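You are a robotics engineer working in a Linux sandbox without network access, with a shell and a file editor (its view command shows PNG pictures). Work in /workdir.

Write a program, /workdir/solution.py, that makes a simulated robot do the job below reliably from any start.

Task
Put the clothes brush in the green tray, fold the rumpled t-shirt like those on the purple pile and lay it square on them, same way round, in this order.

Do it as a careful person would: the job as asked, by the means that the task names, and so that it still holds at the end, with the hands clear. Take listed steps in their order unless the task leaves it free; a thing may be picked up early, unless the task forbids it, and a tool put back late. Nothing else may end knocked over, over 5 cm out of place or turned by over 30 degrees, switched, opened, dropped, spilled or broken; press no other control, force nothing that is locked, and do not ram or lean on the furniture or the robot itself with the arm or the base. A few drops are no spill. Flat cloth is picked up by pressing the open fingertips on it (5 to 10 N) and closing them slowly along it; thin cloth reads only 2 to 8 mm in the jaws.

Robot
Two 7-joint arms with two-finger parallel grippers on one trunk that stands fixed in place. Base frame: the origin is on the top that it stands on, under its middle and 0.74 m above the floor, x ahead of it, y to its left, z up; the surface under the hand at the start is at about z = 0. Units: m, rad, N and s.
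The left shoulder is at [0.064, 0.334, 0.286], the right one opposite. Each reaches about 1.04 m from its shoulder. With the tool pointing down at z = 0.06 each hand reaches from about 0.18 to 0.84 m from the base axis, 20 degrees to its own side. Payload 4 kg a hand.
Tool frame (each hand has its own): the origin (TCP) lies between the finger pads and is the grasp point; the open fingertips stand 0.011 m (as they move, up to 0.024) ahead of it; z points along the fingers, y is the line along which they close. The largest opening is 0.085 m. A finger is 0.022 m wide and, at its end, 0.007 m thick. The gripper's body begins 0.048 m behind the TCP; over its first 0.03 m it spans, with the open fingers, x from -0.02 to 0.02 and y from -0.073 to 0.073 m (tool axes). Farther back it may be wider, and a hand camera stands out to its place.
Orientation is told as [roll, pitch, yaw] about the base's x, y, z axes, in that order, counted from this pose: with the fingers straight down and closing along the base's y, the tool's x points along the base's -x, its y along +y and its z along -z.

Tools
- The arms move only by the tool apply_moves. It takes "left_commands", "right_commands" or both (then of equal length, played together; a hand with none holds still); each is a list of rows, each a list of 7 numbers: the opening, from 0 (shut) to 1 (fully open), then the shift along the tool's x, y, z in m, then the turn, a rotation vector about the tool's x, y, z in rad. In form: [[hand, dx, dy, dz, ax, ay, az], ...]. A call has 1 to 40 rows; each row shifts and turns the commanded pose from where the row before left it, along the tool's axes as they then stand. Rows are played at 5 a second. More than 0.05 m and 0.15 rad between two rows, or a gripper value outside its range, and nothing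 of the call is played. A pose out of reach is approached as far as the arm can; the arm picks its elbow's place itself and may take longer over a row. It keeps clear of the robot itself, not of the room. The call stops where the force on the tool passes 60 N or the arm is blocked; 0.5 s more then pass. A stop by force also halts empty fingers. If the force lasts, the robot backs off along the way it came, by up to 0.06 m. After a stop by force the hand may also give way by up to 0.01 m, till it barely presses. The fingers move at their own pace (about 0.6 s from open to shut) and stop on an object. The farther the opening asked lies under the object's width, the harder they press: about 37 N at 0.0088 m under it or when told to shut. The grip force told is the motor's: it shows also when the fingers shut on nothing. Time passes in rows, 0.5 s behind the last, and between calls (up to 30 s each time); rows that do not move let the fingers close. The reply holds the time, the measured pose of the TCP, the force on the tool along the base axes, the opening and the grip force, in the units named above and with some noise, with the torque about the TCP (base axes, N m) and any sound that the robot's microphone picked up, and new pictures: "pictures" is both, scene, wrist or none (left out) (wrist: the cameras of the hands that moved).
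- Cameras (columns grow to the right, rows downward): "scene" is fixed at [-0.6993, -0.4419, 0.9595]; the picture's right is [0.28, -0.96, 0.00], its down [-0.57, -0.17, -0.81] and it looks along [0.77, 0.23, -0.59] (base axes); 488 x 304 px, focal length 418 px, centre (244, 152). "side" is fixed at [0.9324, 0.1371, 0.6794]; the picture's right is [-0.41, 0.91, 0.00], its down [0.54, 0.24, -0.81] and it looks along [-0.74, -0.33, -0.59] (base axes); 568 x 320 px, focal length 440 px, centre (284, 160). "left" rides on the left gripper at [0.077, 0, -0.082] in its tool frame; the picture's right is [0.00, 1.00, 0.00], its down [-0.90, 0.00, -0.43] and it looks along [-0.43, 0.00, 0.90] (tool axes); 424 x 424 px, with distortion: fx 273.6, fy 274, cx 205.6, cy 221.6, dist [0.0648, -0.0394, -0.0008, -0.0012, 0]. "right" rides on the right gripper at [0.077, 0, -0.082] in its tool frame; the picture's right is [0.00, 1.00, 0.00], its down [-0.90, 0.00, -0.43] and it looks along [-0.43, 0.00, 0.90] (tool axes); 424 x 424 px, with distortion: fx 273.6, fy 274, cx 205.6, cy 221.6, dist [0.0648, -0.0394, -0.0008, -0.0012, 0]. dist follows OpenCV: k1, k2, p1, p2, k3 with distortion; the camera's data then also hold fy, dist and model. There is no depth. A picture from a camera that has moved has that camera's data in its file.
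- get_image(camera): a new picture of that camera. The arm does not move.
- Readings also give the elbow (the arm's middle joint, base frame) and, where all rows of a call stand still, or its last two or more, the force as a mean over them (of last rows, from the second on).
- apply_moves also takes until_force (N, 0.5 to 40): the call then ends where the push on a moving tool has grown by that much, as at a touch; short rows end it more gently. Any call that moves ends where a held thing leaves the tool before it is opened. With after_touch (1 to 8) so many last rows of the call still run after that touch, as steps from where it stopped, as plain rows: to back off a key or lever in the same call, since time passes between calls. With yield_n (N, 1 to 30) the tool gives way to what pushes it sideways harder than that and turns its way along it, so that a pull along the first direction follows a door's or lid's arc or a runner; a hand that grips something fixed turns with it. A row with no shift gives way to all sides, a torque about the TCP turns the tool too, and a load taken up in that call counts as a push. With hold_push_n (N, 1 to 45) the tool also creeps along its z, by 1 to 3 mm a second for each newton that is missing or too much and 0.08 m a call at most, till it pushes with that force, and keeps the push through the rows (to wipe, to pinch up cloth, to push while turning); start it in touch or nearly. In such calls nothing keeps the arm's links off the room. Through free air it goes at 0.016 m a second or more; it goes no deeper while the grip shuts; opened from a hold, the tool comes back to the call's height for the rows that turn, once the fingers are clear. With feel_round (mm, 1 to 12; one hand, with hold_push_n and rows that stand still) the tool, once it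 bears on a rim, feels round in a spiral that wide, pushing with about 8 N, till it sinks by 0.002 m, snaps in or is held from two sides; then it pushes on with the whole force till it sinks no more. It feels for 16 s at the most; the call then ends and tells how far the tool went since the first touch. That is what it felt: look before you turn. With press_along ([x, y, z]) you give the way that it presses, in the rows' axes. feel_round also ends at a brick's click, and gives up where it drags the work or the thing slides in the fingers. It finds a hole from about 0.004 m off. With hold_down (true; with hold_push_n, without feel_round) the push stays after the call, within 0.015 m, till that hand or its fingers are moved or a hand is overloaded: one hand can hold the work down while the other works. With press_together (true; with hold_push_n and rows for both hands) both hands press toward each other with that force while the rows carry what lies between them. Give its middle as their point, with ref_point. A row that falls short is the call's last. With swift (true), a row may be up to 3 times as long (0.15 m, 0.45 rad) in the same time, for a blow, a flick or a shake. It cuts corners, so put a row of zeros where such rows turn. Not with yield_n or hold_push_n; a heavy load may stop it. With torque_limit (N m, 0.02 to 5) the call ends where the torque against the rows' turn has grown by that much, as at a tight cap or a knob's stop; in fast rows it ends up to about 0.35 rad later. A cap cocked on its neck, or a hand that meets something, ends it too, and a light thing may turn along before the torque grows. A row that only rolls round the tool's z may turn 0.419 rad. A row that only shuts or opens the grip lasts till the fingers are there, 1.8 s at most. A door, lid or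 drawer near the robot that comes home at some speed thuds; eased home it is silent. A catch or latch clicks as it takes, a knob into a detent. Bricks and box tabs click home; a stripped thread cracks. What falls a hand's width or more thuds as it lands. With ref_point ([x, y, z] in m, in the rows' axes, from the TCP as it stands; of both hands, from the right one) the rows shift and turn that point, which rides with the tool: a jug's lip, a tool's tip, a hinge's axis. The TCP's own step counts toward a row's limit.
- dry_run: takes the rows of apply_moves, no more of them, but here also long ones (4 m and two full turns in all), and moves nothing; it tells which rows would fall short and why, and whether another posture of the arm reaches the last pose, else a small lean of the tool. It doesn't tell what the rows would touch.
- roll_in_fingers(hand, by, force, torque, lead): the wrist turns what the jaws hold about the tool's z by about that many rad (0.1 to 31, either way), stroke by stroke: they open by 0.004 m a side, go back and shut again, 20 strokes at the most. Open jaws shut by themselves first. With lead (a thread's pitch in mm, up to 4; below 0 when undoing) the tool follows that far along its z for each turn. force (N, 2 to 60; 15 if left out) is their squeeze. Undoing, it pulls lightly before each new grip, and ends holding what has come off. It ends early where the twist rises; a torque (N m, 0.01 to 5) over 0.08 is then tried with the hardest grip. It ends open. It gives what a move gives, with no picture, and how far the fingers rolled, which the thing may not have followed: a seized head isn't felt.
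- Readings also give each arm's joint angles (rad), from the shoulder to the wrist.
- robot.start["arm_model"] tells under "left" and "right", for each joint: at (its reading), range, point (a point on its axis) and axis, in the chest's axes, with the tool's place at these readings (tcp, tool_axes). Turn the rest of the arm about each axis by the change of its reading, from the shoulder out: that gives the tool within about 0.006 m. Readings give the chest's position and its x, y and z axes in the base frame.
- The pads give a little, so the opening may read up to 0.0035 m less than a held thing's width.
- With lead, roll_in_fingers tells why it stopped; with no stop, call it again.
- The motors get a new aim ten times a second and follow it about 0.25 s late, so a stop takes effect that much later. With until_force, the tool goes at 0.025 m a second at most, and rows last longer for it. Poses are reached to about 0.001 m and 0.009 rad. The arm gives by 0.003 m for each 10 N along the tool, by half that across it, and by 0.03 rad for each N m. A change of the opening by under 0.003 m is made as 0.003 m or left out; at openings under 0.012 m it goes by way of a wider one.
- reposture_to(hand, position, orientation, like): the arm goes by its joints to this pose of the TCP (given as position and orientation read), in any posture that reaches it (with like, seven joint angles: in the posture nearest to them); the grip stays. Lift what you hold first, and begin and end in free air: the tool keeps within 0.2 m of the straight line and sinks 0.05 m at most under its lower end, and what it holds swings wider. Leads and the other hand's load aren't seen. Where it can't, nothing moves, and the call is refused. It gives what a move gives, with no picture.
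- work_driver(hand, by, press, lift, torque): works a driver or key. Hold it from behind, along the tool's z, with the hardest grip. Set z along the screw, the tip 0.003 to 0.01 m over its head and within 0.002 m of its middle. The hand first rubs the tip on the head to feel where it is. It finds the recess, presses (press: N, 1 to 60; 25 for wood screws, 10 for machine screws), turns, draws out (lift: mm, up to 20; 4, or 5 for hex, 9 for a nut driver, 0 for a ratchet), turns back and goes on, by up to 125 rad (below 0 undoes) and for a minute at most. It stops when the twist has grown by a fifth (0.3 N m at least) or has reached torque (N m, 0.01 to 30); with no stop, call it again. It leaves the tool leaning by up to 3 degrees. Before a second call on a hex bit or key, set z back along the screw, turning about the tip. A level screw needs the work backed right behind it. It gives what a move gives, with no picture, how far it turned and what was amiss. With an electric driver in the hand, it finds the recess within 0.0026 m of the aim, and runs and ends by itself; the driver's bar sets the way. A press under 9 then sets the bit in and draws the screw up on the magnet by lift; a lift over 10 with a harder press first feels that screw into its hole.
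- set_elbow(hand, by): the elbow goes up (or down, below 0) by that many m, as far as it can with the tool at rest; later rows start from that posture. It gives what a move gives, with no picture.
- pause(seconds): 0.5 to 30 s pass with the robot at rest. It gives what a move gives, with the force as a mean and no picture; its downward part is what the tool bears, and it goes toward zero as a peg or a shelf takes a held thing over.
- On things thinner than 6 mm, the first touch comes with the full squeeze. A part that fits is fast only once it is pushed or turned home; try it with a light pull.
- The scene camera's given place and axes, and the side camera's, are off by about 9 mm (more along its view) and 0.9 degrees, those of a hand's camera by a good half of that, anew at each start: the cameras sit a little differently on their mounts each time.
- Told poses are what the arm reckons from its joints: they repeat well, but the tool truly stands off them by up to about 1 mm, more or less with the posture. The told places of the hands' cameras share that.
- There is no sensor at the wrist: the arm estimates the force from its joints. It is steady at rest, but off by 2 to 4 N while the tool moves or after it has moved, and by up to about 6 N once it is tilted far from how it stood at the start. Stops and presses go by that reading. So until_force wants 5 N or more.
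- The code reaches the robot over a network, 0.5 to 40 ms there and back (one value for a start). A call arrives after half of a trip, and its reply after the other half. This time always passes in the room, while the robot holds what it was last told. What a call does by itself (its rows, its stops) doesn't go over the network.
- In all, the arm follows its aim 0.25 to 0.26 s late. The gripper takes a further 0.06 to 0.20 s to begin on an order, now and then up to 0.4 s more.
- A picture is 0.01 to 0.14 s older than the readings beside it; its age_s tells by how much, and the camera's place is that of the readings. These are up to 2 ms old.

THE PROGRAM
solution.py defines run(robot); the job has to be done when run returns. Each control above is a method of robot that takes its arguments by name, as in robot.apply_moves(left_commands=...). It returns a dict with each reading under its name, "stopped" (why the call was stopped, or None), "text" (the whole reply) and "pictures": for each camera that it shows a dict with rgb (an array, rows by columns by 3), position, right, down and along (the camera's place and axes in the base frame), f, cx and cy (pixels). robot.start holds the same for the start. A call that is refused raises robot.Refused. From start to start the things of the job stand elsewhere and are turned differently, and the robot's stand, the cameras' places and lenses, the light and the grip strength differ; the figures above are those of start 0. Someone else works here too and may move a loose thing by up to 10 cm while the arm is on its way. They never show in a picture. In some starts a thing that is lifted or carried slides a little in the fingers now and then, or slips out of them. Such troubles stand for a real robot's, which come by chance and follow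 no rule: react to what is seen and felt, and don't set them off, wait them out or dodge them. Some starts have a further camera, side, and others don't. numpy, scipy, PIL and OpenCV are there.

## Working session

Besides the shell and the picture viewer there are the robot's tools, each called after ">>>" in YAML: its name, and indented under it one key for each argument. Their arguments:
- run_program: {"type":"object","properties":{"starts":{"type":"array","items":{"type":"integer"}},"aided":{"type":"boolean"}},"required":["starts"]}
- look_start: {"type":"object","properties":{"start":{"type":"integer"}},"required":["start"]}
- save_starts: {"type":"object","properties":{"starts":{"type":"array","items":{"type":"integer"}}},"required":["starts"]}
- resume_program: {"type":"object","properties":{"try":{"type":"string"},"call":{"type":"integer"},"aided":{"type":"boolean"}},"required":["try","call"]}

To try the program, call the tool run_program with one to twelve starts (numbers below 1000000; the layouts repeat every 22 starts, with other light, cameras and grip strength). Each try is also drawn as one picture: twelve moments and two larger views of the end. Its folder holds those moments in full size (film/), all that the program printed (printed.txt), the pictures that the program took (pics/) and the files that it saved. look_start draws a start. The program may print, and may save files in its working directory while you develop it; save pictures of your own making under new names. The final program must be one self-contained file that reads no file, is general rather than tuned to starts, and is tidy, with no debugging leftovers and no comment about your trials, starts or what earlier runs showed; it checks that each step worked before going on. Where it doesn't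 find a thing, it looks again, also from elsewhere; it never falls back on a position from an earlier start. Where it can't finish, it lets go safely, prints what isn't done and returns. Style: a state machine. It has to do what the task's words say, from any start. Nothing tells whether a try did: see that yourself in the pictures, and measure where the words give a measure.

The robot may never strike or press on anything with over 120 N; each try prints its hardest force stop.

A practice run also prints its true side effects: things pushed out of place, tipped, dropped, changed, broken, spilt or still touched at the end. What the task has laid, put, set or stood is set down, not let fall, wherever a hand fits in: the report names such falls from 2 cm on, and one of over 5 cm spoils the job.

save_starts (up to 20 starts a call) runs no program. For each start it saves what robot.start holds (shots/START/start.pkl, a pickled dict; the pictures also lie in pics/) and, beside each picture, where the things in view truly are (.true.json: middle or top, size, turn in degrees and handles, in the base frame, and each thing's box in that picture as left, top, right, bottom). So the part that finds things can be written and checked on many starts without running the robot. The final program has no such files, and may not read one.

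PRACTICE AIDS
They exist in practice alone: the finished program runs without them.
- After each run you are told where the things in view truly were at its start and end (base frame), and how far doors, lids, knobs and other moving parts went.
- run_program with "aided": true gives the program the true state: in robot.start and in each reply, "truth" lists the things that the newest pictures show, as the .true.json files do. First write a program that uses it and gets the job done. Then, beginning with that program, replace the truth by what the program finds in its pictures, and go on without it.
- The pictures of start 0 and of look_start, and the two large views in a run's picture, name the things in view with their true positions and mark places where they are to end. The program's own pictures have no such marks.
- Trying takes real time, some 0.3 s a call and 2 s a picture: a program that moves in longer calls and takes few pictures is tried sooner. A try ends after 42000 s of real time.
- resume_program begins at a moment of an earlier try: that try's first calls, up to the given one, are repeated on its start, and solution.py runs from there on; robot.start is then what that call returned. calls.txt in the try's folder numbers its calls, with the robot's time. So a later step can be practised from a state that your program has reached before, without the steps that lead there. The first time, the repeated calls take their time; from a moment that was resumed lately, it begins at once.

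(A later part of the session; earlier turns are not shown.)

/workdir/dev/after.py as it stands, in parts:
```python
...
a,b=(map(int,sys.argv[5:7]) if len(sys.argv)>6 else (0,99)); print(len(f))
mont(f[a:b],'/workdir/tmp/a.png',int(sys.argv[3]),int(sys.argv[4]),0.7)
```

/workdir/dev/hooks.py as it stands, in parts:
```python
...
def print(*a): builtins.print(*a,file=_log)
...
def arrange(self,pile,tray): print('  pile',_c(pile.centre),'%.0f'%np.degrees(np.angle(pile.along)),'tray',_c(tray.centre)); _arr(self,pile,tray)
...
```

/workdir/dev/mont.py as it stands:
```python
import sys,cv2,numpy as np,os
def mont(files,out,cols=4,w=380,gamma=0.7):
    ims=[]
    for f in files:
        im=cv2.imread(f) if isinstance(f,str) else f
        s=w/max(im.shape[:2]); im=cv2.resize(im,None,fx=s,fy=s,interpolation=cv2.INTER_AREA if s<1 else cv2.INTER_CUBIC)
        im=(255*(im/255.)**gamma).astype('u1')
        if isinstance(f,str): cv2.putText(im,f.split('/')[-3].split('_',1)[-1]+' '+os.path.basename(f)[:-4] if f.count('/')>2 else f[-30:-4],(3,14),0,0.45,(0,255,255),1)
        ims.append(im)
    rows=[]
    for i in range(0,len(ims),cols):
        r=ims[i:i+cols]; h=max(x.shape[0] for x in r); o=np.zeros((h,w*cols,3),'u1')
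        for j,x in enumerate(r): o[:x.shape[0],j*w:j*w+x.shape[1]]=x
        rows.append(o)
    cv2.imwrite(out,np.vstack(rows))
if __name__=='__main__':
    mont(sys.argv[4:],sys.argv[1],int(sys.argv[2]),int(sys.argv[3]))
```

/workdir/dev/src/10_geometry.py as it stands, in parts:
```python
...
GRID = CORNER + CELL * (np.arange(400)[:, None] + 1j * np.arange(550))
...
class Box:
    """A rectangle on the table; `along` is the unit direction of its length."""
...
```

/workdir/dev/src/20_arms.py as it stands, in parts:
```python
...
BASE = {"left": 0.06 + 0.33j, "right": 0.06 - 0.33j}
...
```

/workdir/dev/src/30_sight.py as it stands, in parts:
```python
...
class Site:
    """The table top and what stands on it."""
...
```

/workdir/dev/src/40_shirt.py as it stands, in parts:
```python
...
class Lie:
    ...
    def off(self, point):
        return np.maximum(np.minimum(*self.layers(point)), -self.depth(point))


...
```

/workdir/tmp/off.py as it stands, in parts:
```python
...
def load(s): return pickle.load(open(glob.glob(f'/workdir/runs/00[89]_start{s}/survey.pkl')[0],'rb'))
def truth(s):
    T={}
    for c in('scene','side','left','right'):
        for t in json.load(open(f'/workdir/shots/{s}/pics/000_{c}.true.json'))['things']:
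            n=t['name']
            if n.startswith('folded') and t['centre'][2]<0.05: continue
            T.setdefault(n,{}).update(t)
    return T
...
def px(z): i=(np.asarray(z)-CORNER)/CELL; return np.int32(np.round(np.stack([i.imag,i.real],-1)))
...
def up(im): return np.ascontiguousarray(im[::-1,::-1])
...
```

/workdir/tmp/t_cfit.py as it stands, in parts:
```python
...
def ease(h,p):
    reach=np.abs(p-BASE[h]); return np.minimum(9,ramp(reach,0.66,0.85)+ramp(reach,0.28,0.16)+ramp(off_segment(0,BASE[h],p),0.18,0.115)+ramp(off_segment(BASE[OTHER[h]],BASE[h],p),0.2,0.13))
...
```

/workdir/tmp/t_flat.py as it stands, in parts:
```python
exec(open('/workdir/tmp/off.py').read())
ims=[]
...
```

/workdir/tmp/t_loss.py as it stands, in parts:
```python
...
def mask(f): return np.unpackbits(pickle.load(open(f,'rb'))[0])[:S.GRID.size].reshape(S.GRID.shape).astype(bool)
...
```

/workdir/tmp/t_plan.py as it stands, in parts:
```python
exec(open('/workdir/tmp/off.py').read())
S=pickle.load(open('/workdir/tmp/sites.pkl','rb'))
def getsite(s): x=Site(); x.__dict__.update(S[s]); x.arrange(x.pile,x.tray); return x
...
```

```bash
cd /workdir; cat dev/x4.py dev/x7.py dev/x8.py; cat dev/hooks.py | head -120; cat dev/build.sh; python3 -c "
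import json
d=json.load(open('start0/pics/000_scene.true.json')) if __import__('os').path.exists('start0/pics/000_scene.true.json') else None
print(json.dumps(d)[:1500])"; ls shots | head -30
```

```text
P.update(drag=0.022,cx=(0.091,0.088),zh=0.08,zd=0.1,zlow=0.035,zend=-0.215,zx=0.02,half=1,hsweep=0.03)
def xplan_roll(site,strip):
    up=strip.along; start=strip.centre+up*(strip.length/2-P['chest']); half=strip.width/2-P['zx']
    y,z=through([(0,ON_CLOTH),(P['zd'],P['zh']),(P['zd']-P['zh']+P['zlow']-0.01,P['zlow']),(P['zend']+0.03,P['zlow']),(P['zend'],LAY_HEIGHT+0.004)],[3,2,5,1]).T
    tracks=[np.column_stack([xyz(start+up*(y+1j*s*half),z),np.angle(up)+0*z]) for s in(1,-1)]
    return either_way_round(site,tracks,6.0),[flat(t[k]) for t in tracks for k in(0,-1)]
def xplan_transfer(site, cloth, packet):
    pile, outward = site.pile, -packet.along
    offsets = (np.array(cloth.end_grips(packet)) - packet.centre) / outward
    lead = offsets.real.mean()
    start, end, hang = packet.centre + lead * outward, pile.centre - lead * pile.along, packet.length / 2 + lead
    top, brink, low = PILE_HEIGHT + hang + 0.03, PILE_HEIGHT + hang - OVERHANG, PILE_HEIGHT + 0.022
    keys = [(start, 0.001, 0, 0, 0), (start - 0.5 * hang * outward, 0.6 * hang, 0, 0.35, 0.004),
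            (start - 0.8 * hang * outward, top, 0, 0.5, 0.004), (end + (hang + 0.035) * pile.along, top, 1, 0.5, 0.004),
            (end + (hang + 0.035) * pile.along, brink + 0.005, 1, 0.5, 0.004),
            (end + (hang - 0.02) * pile.along, brink, 1, 0.5, 0.004),
            (end + OVERHANG * pile.along, low + 0.006, 1, 0, 0.004), (end, low, 1, 0, 0)]
    x, y, height, share, pitch, slack = through([(point.real, point.imag, *rest) for point, *rest in keys],[2, 2, 6, 1, 1, 3, 2]).T
    plans = []
    for sides in (offsets, offsets[::-1]):
        line = 1j * np.sign(sides[0].imag)
        angle = np.angle(outward) + share * (np.angle(-line * pile.along / 1j) - np.angle(line * outward / 1j))
        tracks = {}
        for hand, offset in zip(HANDS, sides - lead):
            shift = offset.real * np.cos(np.pi * pitch) + 1j * (offset.imag - np.sign(offset.imag) * slack / 2)
            tracks[hand] = np.column_stack([xyz(x + 1j * y + shift * np.exp(1j * angle), height + offset.real * np.sin(np.pi * pitch)), angle])
        plans.append(make_plan(site, tracks, 4.0))
    return cheapest(plans)
def experiment(robot):
    job=quick(robot); job.see_shirt()
    try:
        if len(P['sides'])==2: job.lie=job.cloth.flat_lie(job.lie) or job.lie
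        for side in P['sides']:
            plan,pts=xplan_side(job.site,job.lie,side); rpic(job,'side',pts); job.pinch(plan)
            job.carry(plan.part(slice(2,6)),P['step']); job.carry(plan.part(slice(6,-1)),P['step']); job.release(plan,P['sweep']); job.see_shirt()
        if P['half']:
            strip,_=job.cloth.squared(1j*job.lie.turn); plan,pts=xplan_roll(job.site,strip); rpic(job,'strip',pts); job.pinch(plan)
            for a,b in((2,5),(5,10),(10,13)): job.carry(plan.part(slice(a,b)),P['step']); xfilm(job,'z%d'%b)
            job.release(plan,P['hsweep']); job.see_shirt()
        packet,_=job.cloth.squared(1j*job.lie.turn); rpic(job,'packet',job.cloth.end_grips(packet))
        if P['stack']:
            job.see_pile(); plan=xplan_transfer(job.site,job.cloth,packet); job.pinch(plan)
            for a,b in((2,6),(6,14),(14,19)): job.carry(plan.part(slice(a,b)),P['step']); xfilm(job,str(b))
            job.release(plan,0); job.check_stack()
    except Setback as e: print('setback',e); xfilm(job,'fail')
run=experiment
P.update(sx=0.024,chest=0.218,hh=0.19,hdrag=0.012,hopen=0.052,copen=0.05,cin=0.021,cx2=0.06,csweep=0.025)
def corners(job,name,frame=None):
    centre,up=frame or FR[0]
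    for cam in('side','scene'):
        for t in job.arms.robot.get_image(camera=cam).get('truth') or []:
            if t['name']=='small t-shirt':
                q=np.array(t['own_corners']+[t['neck']]); o=(flat(q)-centre)/up
                print('  corners',name,*['(%.0f %.0f %.0f)'%(-1e3*a.imag,1e3*a.real,1e3*z) for a,z in zip(o,q[:,2])],'top %.3f'%t['top_z']); return
def hang_frame(job):
    a,b=(flat(job.arms.pose[h][0]) for h in HANDS); return (a+b)/2,unit(a-b)/1j
def xplan_under(site,strip):
    up=strip.along; start=strip.centre+up*(strip.length/2-P['chest']); half=strip.width/2-P['sx']
    y,z=through([(0,ON_CLOTH),(P['hh'],P['hh']),(-P['hdrag']+0.02,LAY_HEIGHT+0.012),(-P['hdrag'],LAY_HEIGHT+0.006)],[4,4,1]).T
    tracks=[np.column_stack([xyz(start+up*(y+1j*s*half),z),np.angle(up)+0*z]) for s in(1,-1)]
    return either_way_round(site,tracks,6.0),[flat(t[k]) for t in tracks for k in(0,-1)]
def xplan_collar(site,cloth,packet):
    pile,out=site.pile,packet.along; lead=packet.length/2-0.008-P['cin']; start,end,hang=packet.centre+lead*out,pile.centre+lead*pile.along,packet.length/2+lead-0.02
    top,brink,low=PILE_HEIGHT+hang+0.035,PILE_HEIGHT+hang-0.03,PILE_HEIGHT+0.02; al=pile.along
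    keys=[(start,0.001,0),(start-0.5*hang*out,0.6*hang,0),(start-0.8*hang*out,top,0),(end-(hang+0.05)*al,top,1),(end-(hang+0.05)*al,brink+0.005,1),(end-(hang-0.0)*al,brink,1),(end-0.035*al,low+0.006,1),(end,low,1)]
    x,y,z,share=through([(p.real,p.imag,*r) for p,*r in keys],[2,2,6,1,1,3,2]).T; plans=[]; half=P['cx2']
    for s in(1,-1):
        angle=np.angle(s*out)+share*(np.angle(s*al)-np.angle(s*out))
        plans.append(make_plan(site,{h:np.column_stack([xyz(x+1j*y+SIDE[h]*1j*half*np.exp(1j*angle),z),angle]) for h in HANDS},4.0))
    return cheapest(plans),start+np.array([1j,-1j])*half*out
def experiment(robot):
    global PINCH_OPENING
    job=quick(robot); job.see_shirt(); corners(job,'start')
    try:
        if P['half']:
            strip,_=job.cloth.squared(1j*job.lie.turn); o=(job.cloth.points-strip.centre)/strip.along; strip.width=np.ptp(o.imag[np.abs(o.real+0.014)<0.02])+0.004
            plan,pts=xplan_under(job.site,strip); PINCH_OPENING=P['hopen']; job.pinch(plan); job.carry(plan.part(slice(2,6)),0.04); corners(job,'up'); xfilm(job,'up')
            job.carry(plan.part(slice(6,-1)),0.04); job.release(plan,0.02); job.see_shirt(); corners(job,'half')
        packet,_=job.cloth.squared(1j*job.lie.turn); job.see_pile(); plan,pts=xplan_collar(job.site,job.cloth,packet); rpic(job,'packet',pts); PINCH_OPENING=P['copen']
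        job.pinch(plan); job.carry(plan.part(slice(2,12)),0.04); corners(job,'hang',hang_frame(job)); xfilm(job,'hang'); job.carry(plan.part(slice(12,-1)),0.035); xfilm(job,'low')
        job.release(plan,P['csweep']); job.check_stack(); corners(job,'end',(job.site.pile.centre,job.site.pile.along)); xfilm(job,'end')
    except Setback as e: print('setback',e); xfilm(job,'fail')
run=experiment
P.update(sx=0.03,chest=0.226,topen=0.052)
def experiment(robot):
    global PINCH_OPENING
    job=quick(robot); job.see_shirt()
    try:
        strip,_=job.cloth.squared(1j*job.lie.turn); o=(job.cloth.points-strip.centre)/strip.along; a=o.imag[np.abs(o.real+0.014)<0.02]; strip.width=np.ptp(a)+0.004; print('  width',strip.width,(a.max()+a.min())/2)
        job.site.arrange(Box(0.687+0.389j,np.exp(1j*np.radians(128)),0.229,0.189),job.site.tray); pile=job.site.pile
        plan,pts=xplan_stack(job.site,strip); PINCH_OPENING=P['topen']; job.pinch(plan)
        for a,b in((2,6),(6,12),(12,14),(14,16),(16,19)): job.carry(plan.part(slice(a,b)),0.035); corners(job,str(b),hang_frame(job)); xfilm(job,str(b))
        job.release(plan,0); job.check_stack(); corners(job,'end',(pile.centre,pile.along))
    except Setback as e: print('setback',e); xfilm(job,'fail')
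run=experiment


# ============================================================ development hooks (not in the final program)
import builtins,re,os,pickle,time
_log=open('log.txt','a',buffering=1)
def print(*a): builtins.print(*a,file=_log)
START=int((re.findall(r'start(\d+)',os.getcwd()) or ['0'])[-1])
def _v(a,n): return '['+' '.join('%.*f'%(n,x) for x in a)+']'
def _c(z): return '(%.3f,%.3f)'%(np.real(z),np.imag(z))
_send=Arms.send
def send(self,commands,options):
    t0=self.reply['t']; w=time.time(); m=_send(self,commands,options); r=self.reply
    print('   t%.1f +%.1f r%.0f n%d'%(r['t'],r['t']-t0,time.time()-w,len(next(iter(commands.values())))),*[k[:5] for k,v in options.items() if v],*['%s %s F%s w%.1f dq%s'%(h[0],_v(r[h+'_position'],3),_v(r[h+'_ft_force'],0),1e3*r[h+'_grip_width'],_v((self.joints(h)-posture(h,*self.measured(h))[0])[[0,2,4]],1)) for h in HANDS if h+'_commands' in commands],'miss %.0f'%(1e3*m) if m>0.008 else '',(r['stopped'] or '').split(';')[0][:110])
    extra=[l for l in r['text'].split('\n') if l and not l.startswith(('t:','left_','right_','chest','stopped')) and 'joints allow' not in l]
    if extra: print('      !',' | '.join(extra)[:400])
    return m
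Arms.send=send
class Spy:
    def __init__(s,r): s.r=r
    def __getattr__(s,k): return getattr(s.r,k)
    def reposture_to(s,**k):
        w=time.time()
        try: r=s.r.reposture_to(**k)
        except s.r.Refused as e: print('      ! reposture refused',k['hand'],_v(k['position'],2),str(e)[:200]); raise
        print('   t%.1f r%.0f repost'%(r['t'],time.time()-w),k['hand'][0],_v(r[k['hand']+'_position'],3),'dq %.2f'%np.abs(np.array(r[k['hand']+'_joint angles'])-k['like']).max(),r['stopped'] or ''); return r
_init=Job.__init__
def __init__(self,robot): _init(self,Spy(robot))
Job.__init__=__init__
RUN=int((re.findall(r'runs/(\d+)_',os.getcwd()) or ['0'])[-1])
_look=Eyes.look; LAST=[]
def look(self,points,height=0.66,unlike=()):
    v=_look(self,points,height,unlike); LAST.append(v); del LAST[:-3]; return v
Eyes.look=look
_sq=squint_between
def squint_between(a,b): s=_sq(a,b); print('squint',_c(s*1e3)); return s
NIMG=[0]
def picture(job,name,z=0.004,lines=(),dots=(),centre=None,view=None):
    v=view or LAST[-1]; im=v.from_above(z,v.picture['rgb'])[:,:,::-1]; K=2
    c=job.cloth.middle if centre is None else centre; i,j=cell(c); i=int(np.clip(i,90,309)); j=int(np.clip(j,90,459))
    fine=GRID[i-90,j-90]+CELL/K*(np.arange(180*K)[:,None]+1j*np.arange(180*K))
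    im=cv2.remap(v.picture['rgb'],*v.pixels(xyz(fine,z)),cv2.INTER_CUBIC)[:,:,::-1].copy()
    def px(p): q=(np.atleast_1d(p)-fine[0,0])/CELL*K; return np.int32(np.round(np.stack([q.imag,q.real],-1)))
    for l,col in lines: cv2.polylines(im,[px(l)],False,col,1)
    for d,col in dots: cv2.circle(im,px(d)[0].tolist(),3,col,1)
    im=np.ascontiguousarray(im[::-1,::-1]); cv2.putText(im,'%d %s'%(START,name),(3,352),0,0.45,(255,255,255),1)
    NIMG[0]+=1; cv2.imwrite('d_%02d.png'%NIMG[0],im); print('picture',NIMG[0],name)
_pinch=Job.pinch
def pinch(self,plan,thick=False):
    lines=[]; dots=[]
    if plan.paths:
        for h,(P,A) in plan.paths.items():
            col=(0,255,0) if h=='left' else (0,128,255); p=flat(P[1]+TIP/2*A[1][:,2]); lines+=[(p+np.array([-0.02,0.02])*flat(A[1][:,1]),col)]; dots+=[(flat(P[-2]),col)]
            print('  plan',h,_c(p),'->',_c(flat(P[-2])),'lean %.2f max %.2f end %.2f cost %.2f'%(np.arccos(-A[1][2,2]),np.arccos(-A[1:-1,2,2]).max(),np.arccos(-A[-2][2,2]),plan.cost))
    if STATE[0] in('spread','fold_side'): lines.append((self.lie.place(spaced(OUTLINE,150)),(0,200,200)))
    if STATE[0] in('fold_across','stack'): lines.append((self.folded.corners()[[0,1,2,3,0]],(0,200,200)))
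    tag=STATE[0]+('_'+''.join(n[:2] for n,_ in self.hangs[-1]) if STATE[0]=='spread' else '')
    picture(self,tag+' %.1f'%plan.cost,lines=lines,dots=dots,view=SHIRTVIEW[0])
    _pinch(self,plan,thick)
Job.pinch=pinch
_sqd=Cloth.squared
def squared(self,along):
    b,r=_sqd(self,along); print('  squared %.3f x %.3f ragged %.0f turn %.1f'%(b.length,b.width,1e3*r,np.degrees(np.angle(b.along/along)))); return b,r
Cloth.squared=squared
_reh=rehearse
def rehearse(site,cloth,lie):
    c=_reh(site,cloth,lie); print('  rehearse',_c(lie.spread(MIDDLE)),'%.0f %.1f'%(np.degrees(np.angle(1j*lie.turn)),c)); return c
rehearse.__name__='rehearse'
def film(self,name,at_=None):
    for cam in [c for c in('scene','side') if c in self.arms.robot.start['pictures']][-1:]:
        try: p=self.arms.robot.get_image(camera=cam)['pictures'][cam]
        except KeyError: return
        o=np.array([p['right'],p['down'],p['along']])@(at_-p['position']); u,v=o[:2]/o[2]*p['f']+[p['cx'],p['cy']]; k=0.45*p['f']/o[2]/360
        im=cv2.warpAffine(p['rgb'][:,:,::-1],np.array([[k,0,u-180*k],[0,k,v-180*k]]),(360,360),flags=cv2.INTER_CUBIC|cv2.WARP_INVERSE_MAP)
        cv2.putText(im,'%d %s'%(START,name),(3,352),0,0.5,(255,255,255),1); cv2.imwrite('f_%02d_%s.png'%(NIMG[0],name),im)
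def pile_picture(job,name,z=0.07):
    v=LAST[-1]; pile=job.site.pile; N=360; size=0.34; t=np.linspace(-size/2,size/2,N); fine=pile.centre+pile.along*(-t[:,None]-1j*t[None,:])
    im=cv2.remap(v.picture['rgb'],*v.pixels(xyz(fine,z)),cv2.INTER_CUBIC)[:,:,::-1].copy(); q=(pile.corners()-pile.centre)/pile.along
    cv2.polylines(im,[np.int32(np.round(np.stack([-q.imag/size+.5,-q.real/size+.5],-1)*(N-1)))],True,(0,255,255),1)
    cv2.putText(im,'%d %s'%(START,name),(3,352),0,0.5,(255,255,255),1); cv2.imwrite('p_%02d_%s.png'%(NIMG[0],name),im)
    pickle.dump((v.picture,v.axes,v.labels,pile.__dict__),open('p_%02d_%s.pkl'%(NIMG[0],name),'wb'))
_sb=Job.see_brush
def see_brush(self):
    b,t=_sb(self); o=(b.corners()-self.site.tray.centre)/self.site.tray.along; print('  brush',_c(b.centre),'%.3f x %.3f top %.3f in tray %.3f %.3f'%(b.length,b.width,t,np.abs(o.real).max(),np.abs(o.imag).max())); return b,t
Job.see_brush=see_brush
_sp=Job.see_pile
def see_pile(self): r=_sp(self); pile_picture(self,'before',0.058); return r
Job.see_pile=see_pile
_cs=Job.check_stack
def check_stack(self):
    try: return _cs(self)
    finally:
        pile_picture(self,'after'); film(self,'after',xyz(self.site.pile.centre,0.05))
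Job.check_stack=check_stack
_so=Job.start_over
def start_over(self,reason): picture(self,'bad',view=SHIRTVIEW[0]); return _so(self,reason)
Job.start_over=start_over
SHIRTVIEW=[None]; _see=Job.see_shirt
def see_shirt(self):
    n=[0]; first=[]; old=self.eyes.look
    def l(*a,**k): v=old(*a,**k); first.append(v); return v
    self.eyes.look=l
    try: c=_see(self)
    finally: del self.eyes.look
    SHIRTVIEW[0]=first[0]; b=Box.around(c.mask); print('shirt area %.4f box %.3f x %.3f print %.4f views %d'%(area(c.mask),b.length,b.width,area(c.emblem),len(first)),_c(c.middle))
    pickle.dump((np.packbits(c.mask),np.packbits(c.emblem),self.site.pile.__dict__,self.site.tray.__dict__),open('m_%02d.pkl'%(NIMG[0]+1),'wb')); return c
Job.see_shirt=see_shirt
_fit=fit_lie
def fit_lie(mask,creased,near=None):
    l,c=_fit(mask,creased,near); print('  fit',creased,'%.1f'%(1e3*c),*(['crease at hem/shoulder %.0f %.0f'%tuple(1e3*l.depth(l.spread(y)) for y in(0,0.4j))] if near else [])); return l,c
STATE=['']
def _wrap(name):
    f=getattr(Job,name)
    def g(self):
        STATE[0]=name; print('==',name,'t',self.arms.reply['t']); return f(self)
    g.__name__=name; setattr(Job,name,g)
_arr=Site.arrange
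def arrange(self,pile,tray): print('  pile',_c(pile.centre),'%.0f'%np.degrees(np.angle(pile.along)),'tray',_c(tray.centre)); _arr(self,pile,tray)
Site.arrange=arrange
def finish_hooks():
    for n in [n for n in 'survey take_brush place_brush check_brush inspect draw_out open_strip spread fold_side check_side check_strip fold_across check_packet stack check_stack take_off'.split() if hasattr(Job,n)]: _wrap(n)
#!/bin/bash
# usage: build.sh [variant file]  -> dev build with hooks; build.sh final -> clean build
cd /workdir
if [ "$1" = final ]; then cat dev/src/*.py > solution.py; else cat dev/src/*.py dev/hooks.py $1 > solution.py; echo "finish_hooks()" >> solution.py; fi
python3 -m py_compile solution.py && wc -l solution.py
null
0
1
10
11
12
13
14
15
16
17
18
19
2
20
21
22
23
3
4
5
6
7
8
9
```

```bash
cd /workdir; ls shots/0 shots/0/pics; python3 -c "
import json,glob
for f in glob.glob('shots/0/pics/*scene.true.json')+glob.glob('shots/15/pics/*scene.true.json'):
    d=json.load(open(f))
    for t in (d if isinstance(d,list) else d.get('things',d)): print(json.dumps(t)[:900])
"; ls runs | tail -12; cat runs/026_start81/log.txt | grep -v repost | tail -30 | cut -c1-220
```

```text
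shots/0:
pics
start.pkl

shots/0/pics:
000_left.json
000_left.png
000_left.true.json
000_right.json
000_right.png
000_right.true.json
000_scene.json
000_scene.png
000_scene.true.json
000_side.json
000_side.png
000_side.true.json
{"name": "clothes brush", "centre": [0.286, -0.508, 0.079], "size": [0.042, 0.15, 0.034], "yaw": -95.0, "tilt": 0, "foot_top_z": [0.062, 0.096], "box": [350, 179, 371, 219]}
{"name": "green tray", "top": [0.266, 0.164, 0.004], "size": [0.118, 0.198], "yaw": -102.0}
{"name": "small t-shirt", "centre": [0.141, -0.14, 0.026], "corners": [[0.028, -0.11, 0.006], [0.083, -0.222, 0.031], [0.245, -0.225, 0.007], [0.169, -0.029, 0.008]], "top_z": 0.073, "own_corners": [[0.159, -0.145, 0.001], [0.122, -0.09, 0.001], [0.098, -0.055, 0.005], [0.211, -0.21, 0.001]], "lies_open": 0.24, "neck": [0.134, -0.025, 0.001], "box": [186, 202, 269, 253]}
{"name": "folded school t-shirt", "centre": [0.279, -0.516, 0.052], "size": [0.189, 0.229, 0.021], "yaw": -106.0, "tilt": 0, "foot_top_z": [0.042, 0.062], "box": [323, 180, 399, 241]}
{"name": "folded school t-shirt", "centre": [0.279, -0.527, 0.031], "size": [0.189, 0.229, 0.021], "yaw": -105.0, "tilt": 0, "foot_top_z": [0.018, 0.043], "box": [325, 205, 399, 247]}
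{"name": "folded school t-shirt", "centre": [0.286, -0.521, 0.01], "size": [0.189, 0.229, 0.021], "yaw": -108.0, "tilt": 0, "foot_top_z": [-0.002, 0.022], "box": [322, 219, 376, 249]}
{"name": "clothes brush", "centre": [0.678, 0.387, 0.079], "size": [0.042, 0.15, 0.034], "yaw": 50.0, "tilt": 0, "foot_top_z": [0.062, 0.096], "box": [348, 102, 388, 142]}
{"name": "green tray", "top": [0.209, -0.172, 0.004], "size": [0.118, 0.198], "yaw": 51.0}
{"name": "small t-shirt", "centre": [0.348, 0.197, 0.026], "corners": [[0.384, 0.086, 0.005], [0.448, 0.192, 0.031], [0.363, 0.331, 0.007], [0.239, 0.16, 0.008]], "top_z": 0.073, "own_corners": [[0.342, 0.215, 0.001], [0.316, 0.154, 0.001], [0.299, 0.115, 0.005], [0.368, 0.294, 0.001]], "lies_open": 0.24, "neck": [0.255, 0.129, 0.001], "box": [204, 116, 276, 176]}
{"name": "folded school t-shirt", "centre": [0.687, 0.389, 0.052], "size": [0.189, 0.229, 0.021], "yaw": 38.0, "tilt": 0, "foot_top_z": [0.042, 0.062], "box": [331, 102, 407, 159]}
{"name": "green tray", "centre": [0.209, -0.172, 0.013], "size": [0.13, 0.21, 0.025], "yaw": 51.0, "tilt": 0, "foot_top_z": [0.0, 0.025], "box": [109, 184, 177, 268]}
{"name": "folded school t-shirt", "centre": [0.694, 0.399, 0.031], "size": [0.189, 0.229, 0.021], "yaw": 39.0, "tilt": 0, "foot_top_z": [0.018, 0.043], "box": [331, 117, 407, 163]}
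{"name": "folded school t-shirt", "centre": [0.688, 0.401, 0.01], "size": [0.189, 0.229, 0.021], "yaw": 36.0, "tilt": 0, "foot_top_z": [-0.002, 0.022], "box": [328, 118, 401, 166]}
021_start92
021_start93
021_start94
021_start96
021_start98
021_start99
022_start81
023_start81
024_start81
025_start81
026_start81
027_start81
   t278.2 +1.1 r13 n3 l [0.449 0.158 0.026] F[1 -0 3] w52.3 dq[-0.1 0.1 -0.1] r [0.345 0.202 0.026] F[-1 1 5] w52.6 dq[-0.0 0.1 -0.1]  
   t282.2 +4.0 r75 n5 l [0.449 0.158 0.029] F[3 2 6] w7.0 dq[-0.1 0.1 -0.1] r [0.345 0.202 0.029] F[-1 0 6] w7.0 dq[-0.0 0.1 -0.1]  
   t285.3 +3.1 r69 n9 l [0.521 0.335 0.211] F[2 2 1] w6.6 dq[0.0 -0.0 0.0] r [0.415 0.372 0.210] F[-1 1 1] w6.6 dq[-0.0 0.0 -0.0]  
  corners up (29 180 2) (-23 181 2) (16 207 47) (-19 177 32) (-6 222 2) top 0.210
   t288.5 +3.2 r68 n9 l [0.445 0.147 0.040] F[0 -1 3] w6.6 dq[-0.0 0.0 -0.0] r [0.338 0.190 0.040] F[1 2 4] w6.6 dq[-0.0 0.0 -0.0]  
   t289.6 +1.1 r21 n1 l [0.445 0.148 0.039] F[-0 1 2] w24.2 dq[-0.0 0.0 -0.0] r [0.338 0.189 0.039] F[-0 2 1] w23.8 dq[-0.0 0.0 -0.0]  
   t290.5 +0.9 r18 n2 l [0.437 0.130 0.043] F[2 0 2] w24.2 dq[-0.0 0.0 -0.0] r [0.331 0.171 0.043] F[0 2 1] w23.8 dq[-0.0 0.0 -0.0]  
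   t292.0 +1.5 r15 n4 l [0.450 0.171 0.149] F[1 -1 1] w24.2 dq[0.0 -0.0 0.0] r [0.292 0.174 0.149] F[-1 1 0] w23.8 dq[0.1 -0.1 0.1]  
   t304.5 +1.3 r2 n1 l [0.357 0.186 0.559] F[1 -0 0] w85.0 dq[0.1 -0.1 -0.0]  
shirt area 0.0395 box 0.228 x 0.203 print 0.0000 views 1 (0.421,0.247)
  corners half (27 147 2) (-36 143 7) (19 123 13) (-22 121 7) (-4 166 2) top 0.032
  squared 0.226 x 0.201 ragged 4 turn 1.5
   t308.9 +0.7 r1 n1 l [0.544 0.379 0.399] F[3 0 2] w85.0 dq[-0.0 0.0 -0.0]  
  pile (0.691,0.395) 133 tray (0.212,-0.170)
  plan left (0.507,0.302) -> (0.675,0.493) lean 0.12 max 0.56 end 0.42 cost 4.29
  plan right (0.395,0.345) -> (0.583,0.411) lean 0.30 max 1.09 end 0.93 cost 4.29
picture 2  4.3
   t322.6 +1.1 r1 n1 l [0.514 0.324 0.132] F[1 0 2] w50.3 dq[0.0 -0.0 0.0] r [0.382 0.319 0.132] F[1 0 2] w50.3 dq[0.0 -0.0 0.0]  
   t324.3 +1.7 r11 n4 l [0.505 0.302 0.053] F[3 0 3] w50.3 dq[-0.0 0.0 -0.1] r [0.392 0.345 0.054] F[-0 0 1] w50.3 dq[0.0 -0.2 0.2]  
   t325.9 +1.6 r37 n3 l [0.506 0.302 0.028] F[-1 0 11] w51.1 dq[-0.0 0.0 -0.0] r [0.392 0.346 0.030] F[-2 0 9] w50.7 dq[0.0 -0.2 0.2]  
   t333.5 +7.6 r208 n5 l [0.506 0.302 0.031] F[1 -1 15] w4.3 dq[-0.0 0.0 -0.0] r [0.394 0.345 0.034] F[1 -1 9] w3.9 dq[0.0 -0.2 0.2]  
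   t340.3 +6.8 r140 n27 l [0.828 0.330 0.294] F[4 1 1] w3.5 dq[-0.1 0.3 -0.3] r [0.737 0.246 0.290] F[-2 1 0] w3.1 dq[0.1 -0.3 0.4]  
  corners hang (99 -162 28) (164 -39 10) (66 -16 117) (-9 14 184) (-23 -11 268) top 0.294
   t343.9 +3.6 r80 n11 l [0.675 0.493 0.102] F[2 1 2] w3.5 dq[-0.2 0.4 -0.4] r [0.583 0.410 0.099] F[-2 0 0] w3.1 dq[0.1 -0.3 0.4]  
   t345.1 +1.2 r23 n1 l [0.676 0.493 0.102] F[1 -0 1] w23.8 dq[-0.2 0.4 -0.4] r [0.583 0.410 0.099] F[-3 -0 1] w24.6 dq[0.1 -0.3 0.4]  
   t346.0 +0.9 r16 n2 l [0.658 0.511 0.106] F[0 0 2] w23.8 dq[-0.2 0.4 -0.4] r [0.565 0.428 0.103] F[-2 -0 2] w24.6 dq[0.1 -0.3 0.3]  
   t348.2 +2.2 r16 n4 l [0.655 0.452 0.212] F[3 -1 3] w23.8 dq[-0.2 0.4 -0.3] r [0.516 0.352 0.209] F[-2 2 2] w24.6 dq[0.0 -0.0 0.1]  
== check_stack t 348.2
   t361.2 +1.1 r1 n1 l [0.545 0.379 0.399] F[5 2 2] w85.0 dq[-0.0 0.0 -0.0]  
  corners end (-103 16 22) (-164 -109 10) (-82 -76 69) (-7 8 63) (11 113 61) top 0.111
```

```bash
cd /workdir; cat tmp/off.py | head -60; python3 - <<'E'
import pickle,sys
sys.path.insert(0,'tmp')
E
ls tmp | head -80
```

```text
import glob,pickle,json,sys,time
sys.path.insert(0,'/workdir/dev')
from mont import mont
for f in sorted(glob.glob('/workdir/dev/src/[1-5]*.py')): exec(compile(open(f).read(),f,'exec'))
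np.set_printoptions(precision=3,suppress=True,linewidth=200)
def load(s): return pickle.load(open(glob.glob(f'/workdir/runs/00[89]_start{s}/survey.pkl')[0],'rb'))
def truth(s):
    T={}
    for c in('scene','side','left','right'):
        for t in json.load(open(f'/workdir/shots/{s}/pics/000_{c}.true.json'))['things']:
            n=t['name']
            if n.startswith('folded') and t['centre'][2]<0.05: continue
            T.setdefault(n,{}).update(t)
    return T
def toolpose(p):
    y=p['right']; x=-0.902*p['down']-0.431*p['along']; R=np.stack([x,y,np.cross(x,y)],1); return p['position']-R@CAMERA_IN_TOOL,R
def views(s):
    V=load(s); P=[r['pictures'][h] for h,r in V]; white={h:table_colour([p for p,(g,_) in zip(P[:12],V) if g==h]) for h in HANDS}; out=[]
    for i,(h,r) in enumerate(V):
        o=P[i^1] if i<12 else P[0 if h=='right' else 1]
        balls=np.vstack([body(h,posture(h,*toolpose(P[i]))[0])[:9],body(OTHER[h],posture(OTHER[h],*toolpose(o))[0],0.1),MAST_BALLS])
        out.append(View(P[i],balls,0.085,white[h]))
    return out
def px(z): i=(np.asarray(z)-CORNER)/CELL; return np.int32(np.round(np.stack([i.imag,i.real],-1)))
def poly(im,z,col,closed_=True): cv2.polylines(im,[px(z)],closed_,col,1)
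def edge(im,m,col): cv2.drawContours(im,cv2.findContours(m.astype('u1'),cv2.RETR_LIST,cv2.CHAIN_APPROX_NONE)[0],-1,col,1)
def up(im): return np.ascontiguousarray(im[::-1,::-1])
PAL=np.array([(0,0,0),(200,200,200),(90,140,170),(140,30,140),(40,160,40),(0,140,255),(120,60,30)],'u1')
a.png
b.png
close.pkl
col.py
dbg.py
e.py
elb.py
kin0.py
m_start0
m_start1
m_start10
m_start11
m_start12
m_start13
m_start14
m_start15
m_start16
m_start17
m_start18
m_start19
m_start2
m_start20
m_start21
m_start3
m_start4
m_start5
m_start6
m_start7
m_start8
m_start9
map0.py
map1.py
map2.py
maps.pkl
off.py
ortho.py
s1.txt
s2.txt
sheet.py
sheet0.png
sheet1.png
sites.pkl
sites_plain.pkl
state81.pkl
sv.py
t_T.py
t_balls.py
t_cfit.py
t_close.py
t_fit.py
t_flat.py
t_kin.py
t_loss.py
t_pair.py
t_plan.py
t_reach.py
t_site.py
t_strat.py
t_strat2.py
t_tpl.py
t_x2.py
v1.py
w
x.py
```

```bash
cd /workdir; cat > tmp/t_lay.py <<'E'
exec(open('/workdir/tmp/off.py').read())
S=pickle.load(open('/workdir/tmp/sites.pkl','rb'))
print(type(S), type(S[0]))
ims=[]
for s in range(22):
    site=Site(); d=S[s]; site.__dict__.update(d if isinstance(d,dict) else d.__dict__)
    T=truth(s); p=T['folded school t-shirt']; t=T['green tray']; tc=t.get('centre',t.get('top'))
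    site.arrange(Box(complex(*p['centre'][:2]),np.exp(1j*np.radians(p['yaw']+90)),.229,.189),Box(complex(*tc[:2]),np.exp(1j*np.radians(t['yaw']+90)),.212,.132))
    im=np.zeros(GRID.shape+(3,),'u1'); im[site.surface]=120; im[site.obstacles[0][0]<0]=(40,60,100)
    im[(site.ease['left']<1)&(site.ease['right']<1)]=170
    im[site.pile.mask()]=(140,30,140); im[site.tray.mask()]=(40,160,40)
    cv2.arrowedLine(im,px(site.pile.centre).tolist(),px(site.pile.centre+.2*site.pile.along).tolist(),(0,255,255),2)
    for b in (0,*BASE.values()): cv2.circle(im,px(b).tolist(),12,(255,255,255),-1)
    im=up(im)[20:330,60:490]; im=im.copy(); cv2.putText(im,str(s),(5,30),0,1,(255,255,255),2); ims.append(cv2.resize(im,None,fx=.62,fy=.62,interpolation=cv2.INTER_AREA))
    far=max(abs(site.pile.centre-b) for b in BASE.values()); h=max(BASE,key=lambda h:abs(site.pile.centre-BASE[h]))
    print(s,'far %.2f near %.2f'%(far,min(abs(site.pile.centre-b) for b in BASE.values())),'angle of collar to far arm %.0f'%np.degrees(np.angle(site.pile.along/(site.pile.centre-BASE[h]))))
ims+= [0*ims[0]]*2
cv2.imwrite('/workdir/tmp/a.png',np.vstack([np.hstack(ims[i:i+6]) for i in range(0,24,6)]))
E
python3 tmp/t_lay.py
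```

```text
<class 'dict'> <class 'dict'>
0 far 0.87 near 0.29 angle of collar to far arm 59
1 far 0.38 near 0.37 angle of collar to far arm 89
2 far 0.40 near 0.33 angle of collar to far arm -54
3 far 0.45 near 0.29 angle of collar to far arm 87
4 far 0.95 near 0.62 angle of collar to far arm 65
5 far 0.90 near 0.50 angle of collar to far arm 75
6 far 0.43 near 0.35 angle of collar to far arm -68
7 far 0.41 near 0.33 angle of collar to far arm -85
8 far 0.89 near 0.49 angle of collar to far arm 47
9 far 0.87 near 0.52 angle of collar to far arm 88
10 far 0.88 near 0.25 angle of collar to far arm 96
11 far 0.48 near 0.29 angle of collar to far arm -84
12 far 0.42 near 0.36 angle of collar to far arm -102
13 far 0.42 near 0.31 angle of collar to far arm -60
14 far 0.85 near 0.46 angle of collar to far arm 58
15 far 0.95 near 0.63 angle of collar to far arm 79
16 far 0.88 near 0.27 angle of collar to far arm 90
17 far 0.90 near 0.51 angle of collar to far arm 112
18 far 0.77 near 0.23 angle of collar to far arm 41
19 far 0.39 near 0.34 angle of collar to far arm -89
20 far 0.84 near 0.23 angle of collar to far arm 83
21 far 0.94 near 0.48 angle of collar to far arm 80
```

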